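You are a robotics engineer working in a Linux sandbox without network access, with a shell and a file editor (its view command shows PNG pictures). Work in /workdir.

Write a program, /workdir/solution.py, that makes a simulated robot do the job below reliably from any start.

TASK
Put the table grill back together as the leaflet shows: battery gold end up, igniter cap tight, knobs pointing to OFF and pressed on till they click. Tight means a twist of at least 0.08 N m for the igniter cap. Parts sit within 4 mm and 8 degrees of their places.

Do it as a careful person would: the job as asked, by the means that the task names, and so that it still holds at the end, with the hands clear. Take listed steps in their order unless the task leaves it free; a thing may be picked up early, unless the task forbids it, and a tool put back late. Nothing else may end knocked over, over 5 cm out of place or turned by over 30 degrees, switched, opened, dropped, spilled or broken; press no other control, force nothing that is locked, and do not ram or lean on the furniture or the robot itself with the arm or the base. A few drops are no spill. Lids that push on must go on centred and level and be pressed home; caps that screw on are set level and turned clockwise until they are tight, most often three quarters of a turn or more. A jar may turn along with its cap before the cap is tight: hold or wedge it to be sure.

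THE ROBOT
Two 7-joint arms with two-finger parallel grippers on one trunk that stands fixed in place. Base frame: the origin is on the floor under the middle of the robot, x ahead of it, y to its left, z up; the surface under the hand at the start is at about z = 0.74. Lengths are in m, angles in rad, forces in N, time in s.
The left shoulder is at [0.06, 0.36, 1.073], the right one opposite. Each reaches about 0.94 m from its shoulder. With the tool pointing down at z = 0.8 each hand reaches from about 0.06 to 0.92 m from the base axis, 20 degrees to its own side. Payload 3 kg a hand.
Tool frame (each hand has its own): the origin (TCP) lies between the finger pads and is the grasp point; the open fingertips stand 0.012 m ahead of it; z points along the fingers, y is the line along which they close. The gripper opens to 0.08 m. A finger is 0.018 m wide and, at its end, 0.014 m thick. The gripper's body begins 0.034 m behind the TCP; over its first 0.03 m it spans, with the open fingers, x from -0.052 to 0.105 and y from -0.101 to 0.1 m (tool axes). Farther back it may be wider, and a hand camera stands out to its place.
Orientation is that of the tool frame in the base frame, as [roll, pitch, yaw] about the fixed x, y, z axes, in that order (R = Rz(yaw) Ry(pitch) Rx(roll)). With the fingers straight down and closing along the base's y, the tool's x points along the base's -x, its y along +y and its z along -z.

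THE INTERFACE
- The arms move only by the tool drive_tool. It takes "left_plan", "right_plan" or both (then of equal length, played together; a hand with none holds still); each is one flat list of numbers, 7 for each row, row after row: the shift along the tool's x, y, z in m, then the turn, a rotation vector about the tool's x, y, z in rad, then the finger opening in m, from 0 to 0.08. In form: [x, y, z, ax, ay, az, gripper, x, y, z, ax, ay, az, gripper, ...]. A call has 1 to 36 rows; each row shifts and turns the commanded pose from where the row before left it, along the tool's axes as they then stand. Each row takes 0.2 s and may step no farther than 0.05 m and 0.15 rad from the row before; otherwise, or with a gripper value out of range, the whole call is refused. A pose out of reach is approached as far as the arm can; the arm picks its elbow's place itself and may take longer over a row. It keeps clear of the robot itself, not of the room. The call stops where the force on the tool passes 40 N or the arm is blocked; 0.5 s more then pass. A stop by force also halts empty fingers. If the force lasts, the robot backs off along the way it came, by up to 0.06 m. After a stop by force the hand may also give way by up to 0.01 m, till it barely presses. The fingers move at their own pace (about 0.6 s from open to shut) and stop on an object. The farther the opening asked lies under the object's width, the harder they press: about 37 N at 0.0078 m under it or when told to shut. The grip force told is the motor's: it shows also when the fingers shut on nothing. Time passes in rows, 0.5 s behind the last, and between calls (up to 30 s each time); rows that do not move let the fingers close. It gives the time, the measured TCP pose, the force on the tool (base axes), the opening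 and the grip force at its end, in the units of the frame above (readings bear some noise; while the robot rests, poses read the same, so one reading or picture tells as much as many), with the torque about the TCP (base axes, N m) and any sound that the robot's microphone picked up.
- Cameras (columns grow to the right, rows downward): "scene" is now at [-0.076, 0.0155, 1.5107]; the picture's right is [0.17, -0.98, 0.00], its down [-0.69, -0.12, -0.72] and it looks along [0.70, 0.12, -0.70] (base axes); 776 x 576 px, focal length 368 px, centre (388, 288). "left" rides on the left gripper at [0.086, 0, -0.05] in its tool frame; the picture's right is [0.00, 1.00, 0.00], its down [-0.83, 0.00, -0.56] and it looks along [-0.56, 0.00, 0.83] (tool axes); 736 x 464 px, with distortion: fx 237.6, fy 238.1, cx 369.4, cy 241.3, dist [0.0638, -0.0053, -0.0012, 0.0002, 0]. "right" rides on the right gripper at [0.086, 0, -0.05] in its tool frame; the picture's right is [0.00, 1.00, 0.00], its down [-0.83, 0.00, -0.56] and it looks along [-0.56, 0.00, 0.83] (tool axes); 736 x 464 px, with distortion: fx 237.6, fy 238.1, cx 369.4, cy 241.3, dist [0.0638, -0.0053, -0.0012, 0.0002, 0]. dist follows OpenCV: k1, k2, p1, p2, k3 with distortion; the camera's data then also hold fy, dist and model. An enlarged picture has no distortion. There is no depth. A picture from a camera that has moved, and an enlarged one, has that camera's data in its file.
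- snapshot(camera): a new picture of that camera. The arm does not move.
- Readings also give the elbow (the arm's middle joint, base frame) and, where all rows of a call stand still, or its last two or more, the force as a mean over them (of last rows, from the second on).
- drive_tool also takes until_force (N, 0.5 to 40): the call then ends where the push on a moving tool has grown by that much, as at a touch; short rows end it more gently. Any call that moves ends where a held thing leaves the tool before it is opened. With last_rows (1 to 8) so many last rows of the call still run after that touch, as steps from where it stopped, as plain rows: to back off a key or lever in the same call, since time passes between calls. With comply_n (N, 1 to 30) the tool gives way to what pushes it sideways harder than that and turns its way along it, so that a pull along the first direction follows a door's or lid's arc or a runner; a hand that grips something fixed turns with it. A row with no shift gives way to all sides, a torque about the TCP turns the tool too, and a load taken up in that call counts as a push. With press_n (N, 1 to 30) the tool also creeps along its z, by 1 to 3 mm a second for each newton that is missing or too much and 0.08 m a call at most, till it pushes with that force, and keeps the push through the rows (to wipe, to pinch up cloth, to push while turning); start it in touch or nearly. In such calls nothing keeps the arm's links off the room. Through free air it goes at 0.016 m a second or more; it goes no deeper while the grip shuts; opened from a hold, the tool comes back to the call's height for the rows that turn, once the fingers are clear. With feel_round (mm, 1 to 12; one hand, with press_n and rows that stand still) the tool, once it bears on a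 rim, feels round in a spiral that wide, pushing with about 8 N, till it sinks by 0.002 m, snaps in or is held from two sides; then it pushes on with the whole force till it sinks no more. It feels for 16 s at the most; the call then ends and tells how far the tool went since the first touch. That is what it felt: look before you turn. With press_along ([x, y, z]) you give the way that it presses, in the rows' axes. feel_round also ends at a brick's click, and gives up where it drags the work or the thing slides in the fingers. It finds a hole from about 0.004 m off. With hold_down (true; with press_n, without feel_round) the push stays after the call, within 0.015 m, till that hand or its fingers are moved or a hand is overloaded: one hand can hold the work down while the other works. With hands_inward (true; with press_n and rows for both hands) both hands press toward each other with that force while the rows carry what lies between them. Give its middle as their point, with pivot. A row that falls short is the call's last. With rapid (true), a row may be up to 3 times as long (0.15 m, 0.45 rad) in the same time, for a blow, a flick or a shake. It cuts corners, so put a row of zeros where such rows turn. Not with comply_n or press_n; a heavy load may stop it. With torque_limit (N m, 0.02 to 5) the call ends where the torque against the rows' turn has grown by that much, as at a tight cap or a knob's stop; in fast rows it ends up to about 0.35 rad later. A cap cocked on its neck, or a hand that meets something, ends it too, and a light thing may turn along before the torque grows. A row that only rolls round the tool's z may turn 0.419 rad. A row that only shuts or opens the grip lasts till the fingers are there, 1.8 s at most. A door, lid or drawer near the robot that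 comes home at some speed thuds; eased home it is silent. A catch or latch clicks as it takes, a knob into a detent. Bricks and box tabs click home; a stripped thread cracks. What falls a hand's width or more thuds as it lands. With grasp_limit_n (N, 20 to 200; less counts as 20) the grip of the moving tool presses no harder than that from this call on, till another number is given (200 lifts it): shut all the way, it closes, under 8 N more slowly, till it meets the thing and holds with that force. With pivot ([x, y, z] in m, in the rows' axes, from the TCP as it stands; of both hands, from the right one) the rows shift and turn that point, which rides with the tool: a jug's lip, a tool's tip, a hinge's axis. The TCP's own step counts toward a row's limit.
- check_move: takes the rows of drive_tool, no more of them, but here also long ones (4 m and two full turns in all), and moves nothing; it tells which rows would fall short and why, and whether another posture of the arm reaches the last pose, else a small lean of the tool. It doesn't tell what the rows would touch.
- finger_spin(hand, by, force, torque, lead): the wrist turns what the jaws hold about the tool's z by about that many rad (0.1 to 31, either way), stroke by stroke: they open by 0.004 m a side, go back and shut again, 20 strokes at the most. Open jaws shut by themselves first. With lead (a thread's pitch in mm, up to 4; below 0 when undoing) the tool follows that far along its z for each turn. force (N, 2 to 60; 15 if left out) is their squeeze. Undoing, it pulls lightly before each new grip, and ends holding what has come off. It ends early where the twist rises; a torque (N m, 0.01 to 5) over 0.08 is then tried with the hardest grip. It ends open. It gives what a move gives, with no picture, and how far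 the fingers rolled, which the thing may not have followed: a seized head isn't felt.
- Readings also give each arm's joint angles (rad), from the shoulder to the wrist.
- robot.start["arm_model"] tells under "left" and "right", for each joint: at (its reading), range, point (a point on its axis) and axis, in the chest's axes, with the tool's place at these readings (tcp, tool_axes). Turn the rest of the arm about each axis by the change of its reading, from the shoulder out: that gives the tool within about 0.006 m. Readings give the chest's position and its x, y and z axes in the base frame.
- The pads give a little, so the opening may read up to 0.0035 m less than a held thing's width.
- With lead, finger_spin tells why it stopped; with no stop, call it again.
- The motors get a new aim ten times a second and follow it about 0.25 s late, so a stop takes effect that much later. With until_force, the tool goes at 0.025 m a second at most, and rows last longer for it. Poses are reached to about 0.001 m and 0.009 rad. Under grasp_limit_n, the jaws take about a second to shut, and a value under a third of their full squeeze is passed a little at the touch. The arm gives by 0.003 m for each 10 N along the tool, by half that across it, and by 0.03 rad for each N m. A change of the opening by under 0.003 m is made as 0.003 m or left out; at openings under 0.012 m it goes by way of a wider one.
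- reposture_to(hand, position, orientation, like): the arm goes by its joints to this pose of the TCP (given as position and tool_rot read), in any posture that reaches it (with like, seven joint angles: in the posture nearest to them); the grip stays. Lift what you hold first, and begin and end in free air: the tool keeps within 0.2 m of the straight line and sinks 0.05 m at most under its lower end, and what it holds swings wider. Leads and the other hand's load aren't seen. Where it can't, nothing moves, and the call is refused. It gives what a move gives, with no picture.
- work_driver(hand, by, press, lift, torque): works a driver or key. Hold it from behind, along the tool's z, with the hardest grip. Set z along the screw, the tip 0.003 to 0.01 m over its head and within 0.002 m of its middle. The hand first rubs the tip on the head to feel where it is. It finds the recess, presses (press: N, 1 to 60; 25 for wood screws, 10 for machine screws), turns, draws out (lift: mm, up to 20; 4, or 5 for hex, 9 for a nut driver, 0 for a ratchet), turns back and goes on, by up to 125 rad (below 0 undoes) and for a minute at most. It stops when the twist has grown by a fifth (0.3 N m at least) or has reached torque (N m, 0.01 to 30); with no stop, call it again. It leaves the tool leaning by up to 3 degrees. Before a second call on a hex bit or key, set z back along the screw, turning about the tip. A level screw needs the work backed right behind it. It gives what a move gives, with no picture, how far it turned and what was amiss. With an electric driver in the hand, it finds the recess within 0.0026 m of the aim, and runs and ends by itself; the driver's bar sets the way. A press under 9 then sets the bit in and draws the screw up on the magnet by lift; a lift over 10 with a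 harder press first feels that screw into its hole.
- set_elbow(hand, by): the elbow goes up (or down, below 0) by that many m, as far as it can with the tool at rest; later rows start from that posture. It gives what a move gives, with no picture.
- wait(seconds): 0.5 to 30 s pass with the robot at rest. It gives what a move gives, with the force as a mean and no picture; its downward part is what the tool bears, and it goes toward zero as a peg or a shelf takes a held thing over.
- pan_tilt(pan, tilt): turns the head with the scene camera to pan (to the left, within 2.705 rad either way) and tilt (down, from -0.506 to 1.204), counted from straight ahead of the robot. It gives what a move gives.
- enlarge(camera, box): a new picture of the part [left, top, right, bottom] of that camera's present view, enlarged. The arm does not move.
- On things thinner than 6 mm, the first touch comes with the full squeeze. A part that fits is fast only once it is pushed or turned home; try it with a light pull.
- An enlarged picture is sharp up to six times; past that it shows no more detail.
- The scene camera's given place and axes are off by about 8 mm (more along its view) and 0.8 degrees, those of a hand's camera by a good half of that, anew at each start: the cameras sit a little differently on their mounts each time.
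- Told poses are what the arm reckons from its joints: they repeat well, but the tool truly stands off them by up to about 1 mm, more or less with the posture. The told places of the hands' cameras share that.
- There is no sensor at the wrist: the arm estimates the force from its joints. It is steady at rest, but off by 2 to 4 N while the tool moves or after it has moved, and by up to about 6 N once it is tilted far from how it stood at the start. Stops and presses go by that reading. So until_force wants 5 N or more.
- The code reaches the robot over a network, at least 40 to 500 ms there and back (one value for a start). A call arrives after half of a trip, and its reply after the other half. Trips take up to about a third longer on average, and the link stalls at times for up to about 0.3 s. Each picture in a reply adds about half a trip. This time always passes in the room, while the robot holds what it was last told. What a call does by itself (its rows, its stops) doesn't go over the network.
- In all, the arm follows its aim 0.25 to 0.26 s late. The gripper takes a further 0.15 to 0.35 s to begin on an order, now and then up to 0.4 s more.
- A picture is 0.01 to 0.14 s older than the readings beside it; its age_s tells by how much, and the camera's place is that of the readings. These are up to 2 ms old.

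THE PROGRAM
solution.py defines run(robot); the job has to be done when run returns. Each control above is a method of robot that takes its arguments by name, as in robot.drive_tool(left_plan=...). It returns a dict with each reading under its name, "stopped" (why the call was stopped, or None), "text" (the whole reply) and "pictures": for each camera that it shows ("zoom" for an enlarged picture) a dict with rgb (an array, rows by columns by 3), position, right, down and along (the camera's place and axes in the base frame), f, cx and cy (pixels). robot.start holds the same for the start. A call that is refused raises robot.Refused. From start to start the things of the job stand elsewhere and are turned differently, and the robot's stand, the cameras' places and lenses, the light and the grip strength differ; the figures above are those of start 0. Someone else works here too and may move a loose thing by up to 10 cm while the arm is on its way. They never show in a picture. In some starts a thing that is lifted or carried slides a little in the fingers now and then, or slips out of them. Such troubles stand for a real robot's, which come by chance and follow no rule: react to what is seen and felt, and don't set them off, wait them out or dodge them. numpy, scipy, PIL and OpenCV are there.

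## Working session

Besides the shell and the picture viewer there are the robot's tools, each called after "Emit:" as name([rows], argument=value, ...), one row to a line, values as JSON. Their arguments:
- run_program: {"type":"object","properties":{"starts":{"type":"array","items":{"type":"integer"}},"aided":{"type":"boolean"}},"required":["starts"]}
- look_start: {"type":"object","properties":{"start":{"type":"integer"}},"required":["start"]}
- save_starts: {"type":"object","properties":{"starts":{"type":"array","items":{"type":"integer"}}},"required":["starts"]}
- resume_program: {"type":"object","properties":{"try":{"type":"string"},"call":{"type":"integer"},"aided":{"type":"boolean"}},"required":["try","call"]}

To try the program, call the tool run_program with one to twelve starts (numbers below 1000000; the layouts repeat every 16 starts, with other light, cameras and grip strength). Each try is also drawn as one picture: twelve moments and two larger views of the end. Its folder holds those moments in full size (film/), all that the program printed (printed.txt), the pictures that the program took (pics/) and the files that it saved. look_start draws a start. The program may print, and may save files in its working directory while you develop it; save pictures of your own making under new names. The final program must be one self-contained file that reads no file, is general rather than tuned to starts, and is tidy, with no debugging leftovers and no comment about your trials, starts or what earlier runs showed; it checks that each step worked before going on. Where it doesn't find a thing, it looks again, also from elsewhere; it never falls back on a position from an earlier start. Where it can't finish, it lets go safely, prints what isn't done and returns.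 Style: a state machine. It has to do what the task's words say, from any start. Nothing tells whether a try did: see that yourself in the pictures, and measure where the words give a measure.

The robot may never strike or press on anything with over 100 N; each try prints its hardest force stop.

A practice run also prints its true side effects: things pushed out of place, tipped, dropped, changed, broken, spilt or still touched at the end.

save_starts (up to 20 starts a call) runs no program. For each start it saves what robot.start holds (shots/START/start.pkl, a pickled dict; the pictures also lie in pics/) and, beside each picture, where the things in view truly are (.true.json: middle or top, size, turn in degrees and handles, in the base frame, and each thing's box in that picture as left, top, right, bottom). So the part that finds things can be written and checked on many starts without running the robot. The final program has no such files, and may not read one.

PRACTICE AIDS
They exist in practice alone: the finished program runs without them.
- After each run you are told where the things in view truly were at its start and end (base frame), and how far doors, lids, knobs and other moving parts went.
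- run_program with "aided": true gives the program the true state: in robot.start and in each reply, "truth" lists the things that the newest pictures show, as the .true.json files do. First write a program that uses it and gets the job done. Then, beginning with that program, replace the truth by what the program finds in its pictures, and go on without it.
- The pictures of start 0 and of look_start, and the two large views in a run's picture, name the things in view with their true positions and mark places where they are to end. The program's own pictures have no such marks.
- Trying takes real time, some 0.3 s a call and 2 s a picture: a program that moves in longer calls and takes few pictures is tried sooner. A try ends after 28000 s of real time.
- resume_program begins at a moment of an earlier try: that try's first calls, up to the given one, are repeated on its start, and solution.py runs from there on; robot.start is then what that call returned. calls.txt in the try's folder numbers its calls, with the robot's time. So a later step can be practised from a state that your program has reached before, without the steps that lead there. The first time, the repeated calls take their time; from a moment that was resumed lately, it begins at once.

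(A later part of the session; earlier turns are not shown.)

Emit:
run_program(starts=[5003,5010,5028,5030,5035,5040,5045,5015])

```text
start 5003: the program crashed; ended at 2415 s after 899 calls; force stops 0; side effects: tg briquette5 broken; picture: runs/025_start5003/film.png
truly, at the start (base frame, m): table grill middle [0.75, 0.093, 0.788], turned -89.0 degrees; grease cup middle [0.772, -0.293, 0.751], turned -81.0 degrees; burner tube middle [0.688, 0.396, 0.75], turned -93.0 degrees; briquette tray middle [0.867, 0.413, 0.746], turned -91.0 degrees; cooking grate middle [0.672, 0.304, 0.757], turned -87.0 degrees; ceramic briquette middle [0.624, -0.072, 0.752], turned -80.0 degrees; ceramic briquette middle [0.681, -0.087, 0.752], turned -84.0 degrees; ceramic briquette middle [0.749, -0.083, 0.752], turned -104.0 degrees; ceramic briquette middle [0.844, -0.137, 0.752], turned -79.0 degrees; burner tube middle [0.68, 0.458, 0.75], turned -102.0 degrees; briquette tray middle [0.91, 0.515, 0.746], turned -117.0 degrees; cooking grate middle [0.894, 0.297, 0.757], turned -87.0 degrees; ceramic briquette middle [0.589, -0.138, 0.752], turned -56.0 degrees; ceramic briquette middle [0.657, -0.155, 0.752], turned -88.0 degrees; ceramic briquette middle [0.745, -0.154, 0.752], turned -121.0 degrees; ceramic briquette middle [0.835, -0.201, 0.752], turned -104.0 degrees
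truly, at the end (base frame, m): table grill middle [0.75, 0.093, 0.788], turned -89.0 degrees; grease cup middle [0.789, 0.093, 0.779], turned -89.0 degrees; burner tube middle [0.788, 0.15, 0.781], turned -89.0 degrees; briquette tray middle [0.789, 0.037, 0.801], turned -89.0 degrees; cooking grate middle [0.672, 0.304, 0.757], turned -87.0 degrees; ceramic briquette middle [0.808, 0.037, 0.811], turned -89.0 degrees; ceramic briquette middle [0.728, 0.149, 0.811], turned -90.0 degrees; ceramic briquette middle [0.805, 0.149, 0.811], turned -90.0 degrees; ceramic briquette middle [0.731, 0.036, 0.811], turned -89.0 degrees; burner tube middle [0.789, 0.036, 0.781], turned -89.0 degrees; briquette tray middle [0.786, 0.149, 0.801], turned -89.0 degrees; cooking grate middle [0.894, 0.297, 0.757], turned -87.0 degrees; ceramic briquette middle [-7.149, -9.603, -60.002], turned 106.0 degrees; ceramic briquette middle [0.847, 0.038, 0.811], turned -89.0 degrees; ceramic briquette middle [0.843, 0.15, 0.811], turned -89.0 degrees; ceramic briquette middle [0.77, 0.037, 0.811], turned -89.0 degrees
grasp: the grease cup has not come along
aim: the grease cup cannot be put in as it is held now
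carry: the briquette has not arrived
approach: the briquette is no longer where it was
grasp: the briquette has not come along
choose: no briquette is in sight
choose: no briquette is in sight
choose: no briquette is in sight
crash: RuntimeError('watchdog 1225 3103')

start 5010: the program ran to its end; ended at 1851 s after 830 calls; force stops 0; side effects: none; picture: runs/025_start5010/film.png
truly, at the start (base frame, m): table grill middle [0.766, 0.048, 0.788], turned -109.0 degrees; grease cup middle [0.854, -0.342, 0.751], turned -87.0 degrees; burner tube middle [0.738, 0.383, 0.75], turned -101.0 degrees; briquette tray middle [0.922, 0.371, 0.746], turned -93.0 degrees; cooking grate middle [0.707, 0.293, 0.757], turned -95.0 degrees; ceramic briquette middle [0.598, -0.117, 0.752], turned -95.0 degrees; ceramic briquette middle [0.699, -0.134, 0.752], turned -101.0 degrees; ceramic briquette middle [0.778, -0.151, 0.752], turned -91.0 degrees; ceramic briquette middle [0.829, -0.161, 0.752], turned -98.0 degrees; burner tube middle [0.739, 0.444, 0.75], turned -92.0 degrees; briquette tray middle [0.814, 0.537, 0.746], turned -66.0 degrees; cooking grate middle [0.93, 0.252, 0.757], turned -92.0 degrees; ceramic briquette middle [0.624, -0.192, 0.752], turned -76.0 degrees; ceramic briquette middle [0.692, -0.223, 0.752], turned -98.0 degrees; ceramic briquette middle [0.762, -0.207, 0.752], turned -94.0 degrees; ceramic briquette middle [0.862, -0.242, 0.752], turned -60.0 degrees
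truly, at the end (base frame, m): table grill middle [0.766, 0.048, 0.788], turned -108.0 degrees; grease cup middle [0.803, 0.036, 0.779], turned 72.0 degrees; burner tube middle [0.82, 0.09, 0.781], turned -108.0 degrees; briquette tray middle [0.819, 0.089, 0.801], turned -108.0 degrees; cooking grate middle [0.821, 0.089, 0.845], turned 72.0 degrees; ceramic briquette middle [0.874, 0.072, 0.811], turned -109.0 degrees; ceramic briquette middle [0.837, 0.083, 0.811], turned -108.0 degrees; ceramic briquette middle [0.8, 0.095, 0.811], turned 71.0 degrees; ceramic briquette middle [0.764, 0.107, 0.811], turned -109.0 degrees; burner tube middle [0.783, -0.018, 0.781], turned -108.0 degrees; briquette tray middle [0.784, -0.018, 0.801], turned -109.0 degrees; cooking grate middle [0.785, -0.018, 0.845], turned -108.0 degrees; ceramic briquette middle [0.802, -0.024, 0.811], turned -109.0 degrees; ceramic briquette middle [0.73, 0.0, 0.811], turned 71.0 degrees; ceramic briquette middle [0.766, -0.011, 0.811], turned 71.0 degrees; ceramic briquette middle [0.838, -0.037, 0.811], turned -108.0 degrees
carry: the grease cup has not arrived
The grease cup is not in its seat yet.
grasp: the burner has not come along
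grasp: the briquette has not come along
carry: the briquette has not arrived
grasp: the briquette has not come along
carry: the grate has not arrived
grasp: the battery has not come along
carry: the igniter cap has not arrived
grasp: the knob has not come along
The grill is put together.

start 5028: the program ran to its end; ended at 1624 s after 719 calls; force stops 0; side effects: none; picture: runs/025_start5028/film.png
truly, at the start (base frame, m): table grill middle [0.746, 0.041, 0.788], turned -101.0 degrees; grease cup middle [0.758, -0.332, 0.751], turned -105.0 degrees; burner tube middle [0.688, 0.355, 0.75], turned -84.0 degrees; briquette tray middle [0.927, 0.349, 0.746], turned -102.0 degrees; cooking grate middle [0.676, 0.252, 0.757], turned -97.0 degrees; ceramic briquette middle [0.606, -0.119, 0.752], turned -111.0 degrees; ceramic briquette middle [0.677, -0.134, 0.752], turned -83.0 degrees; ceramic briquette middle [0.742, -0.143, 0.752], turned -98.0 degrees; ceramic briquette middle [0.807, -0.171, 0.752], turned -94.0 degrees; burner tube middle [0.712, 0.424, 0.75], turned -95.0 degrees; briquette tray middle [0.818, 0.495, 0.746], turned -120.0 degrees; cooking grate middle [0.914, 0.232, 0.757], turned -92.0 degrees; ceramic briquette middle [0.6, -0.183, 0.752], turned -112.0 degrees; ceramic briquette middle [0.66, -0.214, 0.752], turned -83.0 degrees; ceramic briquette middle [0.72, -0.213, 0.752], turned -100.0 degrees; ceramic briquette middle [0.828, -0.259, 0.752], turned -115.0 degrees
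truly, at the end (base frame, m): table grill middle [0.746, 0.041, 0.788], turned -101.0 degrees; grease cup middle [0.783, 0.034, 0.779], turned -101.0 degrees; burner tube middle [0.794, 0.089, 0.781], turned -101.0 degrees; briquette tray middle [0.794, 0.09, 0.801], turned -101.0 degrees; cooking grate middle [0.772, -0.022, 0.845], turned -101.0 degrees; ceramic briquette middle [0.752, -0.018, 0.811], turned 79.0 degrees; ceramic briquette middle [0.737, 0.1, 0.811], turned -101.0 degrees; ceramic briquette middle [0.775, 0.094, 0.811], turned -100.0 degrees; ceramic briquette middle [0.715, -0.011, 0.811], turned 79.0 degrees; burner tube middle [0.772, -0.021, 0.781], turned -100.0 degrees; briquette tray middle [0.772, -0.021, 0.801], turned -101.0 degrees; cooking grate middle [0.793, 0.09, 0.845], turned 79.0 degrees; ceramic briquette middle [0.812, 0.087, 0.811], turned -101.0 degrees; ceramic briquette middle [0.851, 0.079, 0.811], turned -101.0 degrees; ceramic briquette middle [0.791, -0.024, 0.811], turned -101.0 degrees; ceramic briquette middle [0.828, -0.032, 0.811], turned -101.0 degrees
grasp: the burner has not come along
grasp: the tray has not come along
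grasp: the briquette has not come along
grasp: the briquette has not come along
grasp: the briquette is not between the fingers
carry: the briquette has not arrived
carry: the battery has not arrived
grasp: the knob has not come along
The grill is put together.

start 5030: the program ran to its end; ended at 1830 s after 766 calls; force stops 0; side effects: none; picture: runs/025_start5030/film.png
truly, at the start (base frame, m): table grill middle [0.787, -0.01, 0.788], turned -90.0 degrees; grease cup middle [0.867, -0.298, 0.751], turned -77.0 degrees; burner tube middle [0.709, 0.356, 0.75], turned -94.0 degrees; briquette tray middle [0.907, 0.348, 0.746], turned -90.0 degrees; cooking grate middle [0.701, 0.213, 0.757], turned -96.0 degrees; ceramic briquette middle [0.659, -0.174, 0.752], turned -95.0 degrees; ceramic briquette middle [0.618, -0.088, 0.752], turned -85.0 degrees; ceramic briquette middle [0.779, -0.174, 0.752], turned -80.0 degrees; ceramic briquette middle [0.897, -0.191, 0.752], turned -56.0 degrees; burner tube middle [0.719, 0.408, 0.75], turned -89.0 degrees; briquette tray middle [0.803, 0.475, 0.746], turned -104.0 degrees; cooking grate middle [0.911, 0.233, 0.757], turned -92.0 degrees; ceramic briquette middle [0.609, -0.258, 0.752], turned -84.0 degrees; ceramic briquette middle [0.676, -0.238, 0.752], turned -98.0 degrees; ceramic briquette middle [0.835, -0.196, 0.752], turned -90.0 degrees; ceramic briquette middle [0.761, -0.254, 0.752], turned -102.0 degrees
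truly, at the end (base frame, m): table grill middle [0.787, -0.01, 0.788], turned -90.0 degrees; grease cup middle [0.825, -0.01, 0.779], turned -90.0 degrees; burner tube middle [0.824, 0.046, 0.781], turned -90.0 degrees; briquette tray middle [0.824, -0.067, 0.801], turned -90.0 degrees; cooking grate middle [0.825, 0.047, 0.845], turned 90.0 degrees; ceramic briquette middle [0.845, 0.045, 0.811], turned -90.0 degrees; ceramic briquette middle [0.883, 0.046, 0.811], turned -90.0 degrees; ceramic briquette middle [0.767, 0.047, 0.811], turned -90.0 degrees; ceramic briquette middle [0.765, -0.068, 0.811], turned -90.0 degrees; burner tube middle [0.824, -0.067, 0.781], turned -90.0 degrees; briquette tray middle [0.825, 0.047, 0.801], turned 90.0 degrees; cooking grate middle [0.825, -0.067, 0.845], turned -90.0 degrees; ceramic briquette middle [0.882, -0.067, 0.811], turned 91.0 degrees; ceramic briquette middle [0.807, 0.047, 0.811], turned 89.0 degrees; ceramic briquette middle [0.804, -0.067, 0.811], turned 90.0 degrees; ceramic briquette middle [0.842, -0.067, 0.811], turned -90.0 degrees
grasp: the grease cup has not come along
approach: the burner is no longer where it was
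grasp: the burner has not come along
carry: the tray has not arrived
carry: the grate has not arrived
carry: the briquette has not arrived
carry: the briquette has not arrived
approach: the grate is no longer where it was
grasp: the battery has not come along
grasp: the igniter cap has not come along
carry: the knob has not arrived
choose: there is no way to move the knob
choose: there is no way to move the knob
choose: there is no way to move the knob
choose: there is no way to move the knob
choose: there is no way to move the knob
Not fitted: knob.

start 5035: the program ran to its end; ended at 1163 s after 653 calls; force stops 0; side effects: none; picture: runs/025_start5035/film.png
truly, at the start (base frame, m): table grill middle [0.75, 0.093, 0.788], turned -89.0 degrees; grease cup middle [0.772, -0.293, 0.751], turned -81.0 degrees; burner tube middle [0.688, 0.396, 0.75], turned -93.0 degrees; briquette tray middle [0.867, 0.413, 0.746], turned -91.0 degrees; cooking grate middle [0.672, 0.304, 0.757], turned -87.0 degrees; ceramic briquette middle [0.624, -0.072, 0.752], turned -80.0 degrees; ceramic briquette middle [0.681, -0.087, 0.752], turned -84.0 degrees; ceramic briquette middle [0.749, -0.083, 0.752], turned -104.0 degrees; ceramic briquette middle [0.844, -0.137, 0.752], turned -79.0 degrees; burner tube middle [0.68, 0.458, 0.75], turned -102.0 degrees; briquette tray middle [0.91, 0.515, 0.746], turned -117.0 degrees; cooking grate middle [0.894, 0.297, 0.757], turned -87.0 degrees; ceramic briquette middle [0.589, -0.138, 0.752], turned -56.0 degrees; ceramic briquette middle [0.657, -0.155, 0.752], turned -88.0 degrees; ceramic briquette middle [0.745, -0.154, 0.752], turned -121.0 degrees; ceramic briquette middle [0.835, -0.201, 0.752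], turned -104.0 degrees
truly, at the end (base frame, m): table grill middle [0.75, 0.093, 0.788], turned -89.0 degrees; grease cup middle [0.788, 0.094, 0.779], turned -89.0 degrees; burner tube middle [0.614, 0.55, 0.818], turned -122.0 degrees; briquette tray middle [0.867, 0.413, 0.746], turned -91.0 degrees; cooking grate middle [0.672, 0.304, 0.757], turned -87.0 degrees; ceramic briquette middle [0.624, -0.072, 0.752], turned -80.0 degrees; ceramic briquette middle [0.681, -0.087, 0.752], turned -84.0 degrees; ceramic briquette middle [0.749, -0.083, 0.752], turned -104.0 degrees; ceramic briquette middle [0.844, -0.137, 0.752], turned -79.0 degrees; burner tube middle [0.718, 0.612, 0.75], turned 150.0 degrees; briquette tray middle [0.91, 0.515, 0.746], turned -117.0 degrees; cooking grate middle [0.894, 0.297, 0.757], turned -87.0 degrees; ceramic briquette middle [0.589, -0.138, 0.752], turned -56.0 degrees; ceramic briquette middle [0.657, -0.155, 0.752], turned -88.0 degrees; ceramic briquette middle [0.745, -0.154, 0.752], turned -121.0 degrees; ceramic briquette middle [0.835, -0.201, 0.752], turned -104.0 degrees
grasp: the grease cup has not come along
carry: the grease cup has not arrived
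carry: the burner has not arrived
approach: the burner is no longer where it was
carry: the burner has not arrived
carry: the burner has not arrived
carry: the burner has not arrived
carry: the burner has not arrived
carry: the burner has not arrived
carry: the burner has not arrived
carry: the burner has not arrived
carry: the burner has not arrived
carry: the burner has not arrived
carry: the burner has not arrived
carry: the burner has not arrived
carry: the burner has not arrived
carry: the burner has not arrived
carry: the burner has not arrived
carry: the burner has not arrived
carry: the burner has not arrived
carry: the burner has not arrived
carry: the burner has not arrived
carry: the burner has not arrived
carry: the burner has not arrived
carry: the burner has not arrived
carry: the burner has not arrived
carry: the burner has not arrived
carry: the burner has not arrived
carry: the burner has not arrived
carry: the burner has not arrived
approach: the left hand has not got where it should
carry: the burner has not arrived
carry: the burner has not arrived
Not fitted: burner, burner, tray, tray, briquette, briquette, briquette, briquette, briquette, briquette, briquette, briquette, grate, grate, battery, igniter cap, knob, knob.

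start 5040: the program ran to its end; ended at 1900 s after 845 calls; force stops 0; side effects: none; picture: runs/025_start5040/film.png
truly, at the start (base frame, m): table grill middle [0.749, 0.182, 0.788], turned -85.0 degrees; grease cup middle [0.914, -0.157, 0.751], turned -71.0 degrees; burner tube middle [0.612, 0.481, 0.75], turned -87.0 degrees; briquette tray middle [0.814, 0.496, 0.746], turned -74.0 degrees; cooking grate middle [0.627, 0.375, 0.757], turned -95.0 degrees; ceramic briquette middle [0.601, -0.051, 0.752], turned -91.0 degrees; ceramic briquette middle [0.576, 0.077, 0.752], turned -79.0 degrees; ceramic briquette middle [0.738, 0.001, 0.752], turned -84.0 degrees; ceramic briquette middle [0.812, -0.026, 0.752], turned -52.0 degrees; burner tube middle [0.627, 0.536, 0.75], turned -86.0 degrees; briquette tray middle [0.73, 0.621, 0.746], turned -64.0 degrees; cooking grate middle [0.857, 0.379, 0.757], turned -85.0 degrees; ceramic briquette middle [0.671, -0.016, 0.752], turned -91.0 degrees; ceramic briquette middle [0.682, -0.113, 0.752], turned -83.0 degrees; ceramic briquette middle [0.751, -0.09, 0.752], turned -76.0 degrees; ceramic briquette middle [0.809, -0.123, 0.752], turned -91.0 degrees
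truly, at the end (base frame, m): table grill middle [0.749, 0.182, 0.788], turned -85.0 degrees; grease cup middle [0.787, 0.184, 0.779], turned 95.0 degrees; burner tube middle [0.791, 0.128, 0.781], turned -85.0 degrees; briquette tray middle [0.792, 0.129, 0.801], turned -85.0 degrees; cooking grate middle [0.792, 0.128, 0.845], turned -85.0 degrees; ceramic briquette middle [0.848, 0.134, 0.811], turned -85.0 degrees; ceramic briquette middle [0.838, 0.246, 0.811], turned -86.0 degrees; ceramic briquette middle [0.801, 0.243, 0.811], turned -85.0 degrees; ceramic briquette middle [0.772, 0.128, 0.811], turned -85.0 degrees; burner tube middle [0.781, 0.241, 0.781], turned -85.0 degrees; briquette tray middle [0.782, 0.242, 0.801], turned 94.0 degrees; cooking grate middle [0.782, 0.241, 0.845], turned 95.0 degrees; ceramic briquette middle [0.763, 0.239, 0.811], turned -85.0 degrees; ceramic briquette middle [0.81, 0.13, 0.811], turned -85.0 degrees; ceramic briquette middle [0.723, 0.238, 0.811], turned 94.0 degrees; ceramic briquette middle [0.735, 0.124, 0.811], turned -85.0 degrees
carry: the grease cup has not arrived
carry: the burner has not arrived
carry: the burner has not arrived
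carry: the tray has not arrived
carry: the briquette has not arrived
carry: the grate has not arrived
carry: the grate has not arrived
grasp: the grate is not between the fingers
grasp: the igniter cap has not come along
The grill is put together.

start 5045: the program ran to its end; ended at 1523 s after 723 calls; force stops 0; side effects: none; picture: runs/025_start5045/film.png
truly, at the start (base frame, m): table grill middle [0.713, 0.092, 0.788], turned -92.0 degrees; grease cup middle [0.837, -0.267, 0.751], turned -84.0 degrees; burner tube middle [0.684, 0.41, 0.75], turned -79.0 degrees; briquette tray middle [0.913, 0.429, 0.746], turned -97.0 degrees; cooking grate middle [0.667, 0.305, 0.757], turned -98.0 degrees; ceramic briquette middle [0.633, -0.063, 0.752], turned -93.0 degrees; ceramic briquette middle [0.696, -0.068, 0.752], turned -83.0 degrees; ceramic briquette middle [0.751, -0.098, 0.752], turned -97.0 degrees; ceramic briquette middle [0.827, -0.073, 0.752], turned -63.0 degrees; burner tube middle [0.739, 0.483, 0.75], turned -100.0 degrees; briquette tray middle [0.793, 0.564, 0.746], turned -106.0 degrees; cooking grate middle [0.887, 0.315, 0.757], turned -97.0 degrees; ceramic briquette middle [0.613, -0.172, 0.752], turned -71.0 degrees; ceramic briquette middle [0.686, -0.149, 0.752], turned -104.0 degrees; ceramic briquette middle [0.745, -0.165, 0.752], turned -91.0 degrees; ceramic briquette middle [0.827, -0.173, 0.752], turned -103.0 degrees
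truly, at the end (base frame, m): table grill middle [0.713, 0.092, 0.788], turned -92.0 degrees; grease cup middle [0.751, 0.09, 0.779], turned -92.0 degrees; burner tube middle [0.753, 0.148, 0.781], turned -92.0 degrees; briquette tray middle [0.752, 0.147, 0.801], turned -92.0 degrees; cooking grate middle [0.75, 0.034, 0.845], turned -92.0 degrees; ceramic briquette middle [0.695, 0.149, 0.811], turned -92.0 degrees; ceramic briquette middle [0.732, 0.147, 0.811], turned 88.0 degrees; ceramic briquette middle [0.729, 0.035, 0.811], turned -92.0 degrees; ceramic briquette middle [0.77, 0.146, 0.811], turned 88.0 degrees; burner tube middle [0.749, 0.033, 0.781], turned -92.0 degrees; briquette tray middle [0.749, 0.034, 0.801], turned -92.0 degrees; cooking grate middle [0.754, 0.147, 0.845], turned 88.0 degrees; ceramic briquette middle [0.809, 0.145, 0.811], turned 88.0 degrees; ceramic briquette middle [0.806, 0.032, 0.811], turned -92.0 degrees; ceramic briquette middle [0.692, 0.037, 0.811], turned 88.0 degrees; ceramic briquette middle [0.768, 0.033, 0.811], turned -92.0 degrees
grasp: the burner has not come along
grasp: the tray has not come along
grasp: the briquette has not come along
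carry: the briquette has not arrived
carry: the grate has not arrived
carry: the igniter cap has not arrived
grasp: the knob has not come along
The grill is put together.

start 5015: the program ran to its end; ended at 1576 s after 700 calls; force stops 0; side effects: none; picture: runs/025_start5015/film.png
truly, at the start (base frame, m): table grill middle [0.709, 0.08, 0.788], turned -86.0 degrees; grease cup middle [0.805, -0.286, 0.751], turned -99.0 degrees; burner tube middle [0.671, 0.412, 0.75], turned -85.0 degrees; briquette tray middle [0.855, 0.411, 0.746], turned -91.0 degrees; cooking grate middle [0.656, 0.302, 0.757], turned -94.0 degrees; ceramic briquette middle [0.617, -0.102, 0.752], turned -77.0 degrees; ceramic briquette middle [0.675, -0.116, 0.752], turned -85.0 degrees; ceramic briquette middle [0.758, -0.091, 0.752], turned -97.0 degrees; ceramic briquette middle [0.849, -0.127, 0.752], turned -102.0 degrees; burner tube middle [0.685, 0.505, 0.75], turned -61.0 degrees; briquette tray middle [0.912, 0.518, 0.746], turned -97.0 degrees; cooking grate middle [0.856, 0.3, 0.757], turned -93.0 degrees; ceramic briquette middle [0.606, -0.164, 0.752], turned -80.0 degrees; ceramic briquette middle [0.682, -0.197, 0.752], turned -73.0 degrees; ceramic briquette middle [0.757, -0.156, 0.752], turned -86.0 degrees; ceramic briquette middle [0.846, -0.208, 0.752], turned -76.0 degrees
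truly, at the end (base frame, m): table grill middle [0.709, 0.08, 0.788], turned -86.0 degrees; grease cup middle [0.747, 0.083, 0.779], turned -86.0 degrees; burner tube middle [0.75, 0.026, 0.781], turned -86.0 degrees; briquette tray middle [0.751, 0.026, 0.801], turned -86.0 degrees; cooking grate middle [0.751, 0.026, 0.845], turned -86.0 degrees; ceramic briquette middle [0.684, 0.135, 0.811], turned 94.0 degrees; ceramic briquette middle [0.731, 0.025, 0.811], turned -87.0 degrees; ceramic briquette middle [0.724, 0.138, 0.811], turned -86.0 degrees; ceramic briquette middle [0.76, 0.14, 0.811], turned 94.0 degrees; burner tube middle [0.744, 0.139, 0.781], turned -86.0 degrees; briquette tray middle [0.742, 0.139, 0.801], turned -86.0 degrees; cooking grate middle [0.742, 0.139, 0.845], turned 94.0 degrees; ceramic briquette middle [0.799, 0.144, 0.811], turned -86.0 degrees; ceramic briquette middle [0.769, 0.027, 0.811], turned -86.0 degrees; ceramic briquette middle [0.692, 0.022, 0.811], turned -87.0 degrees; ceramic briquette middle [0.807, 0.029, 0.811], turned -86.0 degrees
grasp: the grease cup has not come along
approach: the grease cup is no longer where it was
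grasp: the burner has not come along
carry: the briquette has not arrived
carry: the briquette has not arrived
carry: the grate has not arrived
carry: the battery has not arrived
grasp: the igniter cap has not come along
grasp: the knob has not come along
The grill is put together.
```

```bash
cd /workdir; python3 dev/lg.py 025_start5035 | cut -c1-150 | sed -n '10,26p'; grep -n "MOVE burner +x" runs/025_start5035/log.txt | head -3 | cut -c1-140; grep -A22 -m1 "MOVE burner +x" runs/025_start5035/log.txt | cut -c1-250 | grep -v "fit" | tail -12; python3 dev/lg.py 025_start5030 | cut -c1-150 | tail -12; grep "missing" runs/025_start5030/log.txt | tail -14 | grep knob | cut -c1-300; grep "MOVE briq" runs/025_start5003/log.txt | head -3 | cut -c1-120; grep -B1 "CHAOS dropped" runs/025_start5003/log.txt | cut -c1-60
```

```text
77 grease cup r w36 l-5 r0 x0  up0 RELAY cpu 1 |AP .67 |CA .75 z1.5 |CA .75 z1.5 |CA .56 x-14.8 |CA .44 z1 |CH .82
93 grease cup r w36 l15 r0 x-31  up8 cpu 0 |AP .73 |CA .92 |AI .81 |CH .84 |CH .84 |CH .84 |CH .84
111 burner l w18 l5 r-8 x-14  up8 cpu 3 |AP .94
   ! CHAOS planned burner 9
   ! TROUBLE the burner has not arrived |SE .33 |SE .90 x3.3 y1.7 z-1.1 |SE .85 x1.5 z-1.1 |SE .91 |SU .84 |SU .89 x-19.1 y7.9 z15.7
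134 burner l w18 l-0 r-8 x-28  up7 cpu 2 |AP .81
   ! TROUBLE the burner is no longer where it was |SE .92 y-1.1 |SE .95 x1.5 |SU .84 |SU .89 x-19.1 y8 z15.7
148 burner +y l w18 l-0 r0 x25  up0 RELAY cpu 3 |AP .82 |CA .85 P1.1 |CH .77 |CH .77
164 burner +y l w0 l0 r0 x-0  up0 RELAY cpu 3 |AP .95 |CH .91
174 burner +y l w18 l-35 r0 x28  up0 TURN cpu 1 |AP .66 |CA .94 x1.4 z-1 |CH .86
190 burner +x l w18 l40 r0 x8  up0 TURN cpu 1 |AP .90
   ! TROUBLE the burner has not arrived
   ! TROUBLE the burner has not arrived |CA .93 |CH .91 |SU .84 |SU .87 x-19.1 y7.9 z15.7
221 burner +x l w18 l40 r0 x8  up0 TURN cpu 1 |AP .94
   ! TROUBLE the burner has not arrived
   ! TROUBLE the burner has not arrived |CA .89 |CH .93 y1.1 |SU .85 |SU .88 x-19.1 y7.9 z15.7
253 burner +x l w18 l45 r0 x8  up0 TURN cpu 1 |AP .94
358:  MOVE burner +x l w18 l40 r0 x8 (0.653,0.385 h45 c0.1)->(0.703,0.459 h-75 c0.2) up0 TURN cpu 1
414:  MOVE burner +x l w18 l40 r0 x8 (0.608,0.535 h-30 c0.0)->(0.676,0.459 h-105 c0.2) up0 TURN cpu 1
480:  MOVE burner +x l w18 l45 r0 x8 (0.607,0.536 h-30 c0.0)->(0.703,0.420 h-75 c0.2) up0 TURN cpu 1
     err [0.3 0.5 0.5] [-1. -3.  2.]
  c196 t435 l 11 {'until_force': 8} z=131.5 w=30.2 F [0.1 0.3 0.3] e1.25 j3=-0.5  left joints allow a turn about the tool's z of: [2.618, -3.84]
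     err [-0.3  0.9  0.1] [-2.  6.  2.]
  c197 t436 l 1 {'grasp_limit_n': 200} z=131.5 w=17.4 F [-1.7  0.2  1.3] e1.25 j3=-0.5  left joints allow a turn about the tool's z of: [2.618, -3.84]
  c198 t438 l 4  z=171.6 w=17.4 F [-0.1  0.  -0.4] e1.28 j3=-0.5  left joints allow a turn about the tool's z of: [2.269, -3.84]
     err [0.1 0.  0.1] [-1.  1.  0.]
CARRY after call 198
  c199 t440 l 33  z=167.7 w=17.4 F [-1.3  0.5 -1.2] e1.29 j3=-0.0  left hand out of reach, approached as far as the arm can: row 8 (row 8: joint 5, 6 at its end (1 is at the shoulder); short by 0.004 m and 0.105 rad) | left joints allow a turn about 
     err [-41.8 -60.2 124.6] [ -632. -1291.  1440.]
  TROUBLE the burner has not arrived
RECOVER after call 199
  c201 t443 l 5  z=178.3 w=17.4 F [ 0.6  0.7 -0.9] e1.29 j3=-0.0  left hand out of reach, approached as far as the arm can: row 2 (row 2: joint 5, 6 at its end (1 is at the shoulder); short by 0.013 m and 0.017 rad) | left joints allow a turn about t
   ! TROUBLE the igniter cap has not come along |SE 1.00 |SE .87 |SE .86 |SE .86 |SU .82 |SU .88 x1 z2.5
648 igniter cap r w31 l-0 r0 x0  up0 cpu 0 |AP .92 |CA .94 |AI .77 |CH .90 |CH .96
694 knob r w11 l5 r0 x-0  up0 cpu 0 |AP .93 |CA .84 |AI .71 z1.1 |CH .73 |CH .89
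715 knob r w11 l-0 r0 x0  up0 cpu 0 |AP .95
   ! CHAOS planned knob 12
   ! c723 t1762 r 8 z=138.6 w=19.3 F [0.5 0.4 0.1] e1.26 j3=0.5 | heard: thud
   ! TROUBLE the knob has not arrived |SE .86 |SE .77 |SU .83 |SU .93 x-14.2 y10.1 z16.8
   ! TROUBLE there is no way to move the knob |SU .83 |SU .88 x1 z2.5
   ! TROUBLE there is no way to move the knob |SU .82 |SU .88 x1 z2.5
   ! TROUBLE there is no way to move the knob |SU .82 |SU .88 x1 z2.5
   ! TROUBLE there is no way to move the knob |SU .82 |SU .88 x1 z2.5
   ! TROUBLE there is no way to move the knob
  MOVE briquette l w41 l-25 r0 x10 (0.581,-0.143 h-145 c0.1)->(0.836,0.037 h-179 c0.8) up2  cpu 3
  MOVE briquette l w41 l20 r0 x-10 (0.648,-0.156 h2 c0.5)->(0.837,0.037 h1 c1.1) up2  cpu 3
  MOVE briquette l w41 l15 r0 x-9 (0.615,-0.074 h10 c0.5)->(0.799,0.037 h1 c0.6) up2  cpu 2
  c62 t125 r 4  z=54.5 w=43.6 F [ 1.   0.2 -0.7] e1.20 j3=0.
  CHAOS dropped
--
  c470 t1172 r 3  z=51.5 w=40.1 F [0.9 2.  0.5] e1.13 j3=0.4
  CHAOS dropped
```

```bash
cd /workdir && ls && wc -l src/*.py && ls runs | tail -20
```

```text
data
dev
pics
runs
shots
solution.py
src
start0
   223 src/10_geometry.py
   104 src/20_shapes.py
   160 src/25_kinds.py
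   208 src/30_vision.py
   197 src/35_finder.py
   424 src/40_planner.py
   161 src/50_robot.py
   587 src/60_job.py
  2064 total
020_start42
020_start44
020_start46
020_start48
020_start50
024_start5003
024_start5010
024_start5028
024_start5030
024_start5035
024_start5040
024_start5042
025_start5003
025_start5010
025_start5015
025_start5028
025_start5030
025_start5035
025_start5040
025_start5045
```

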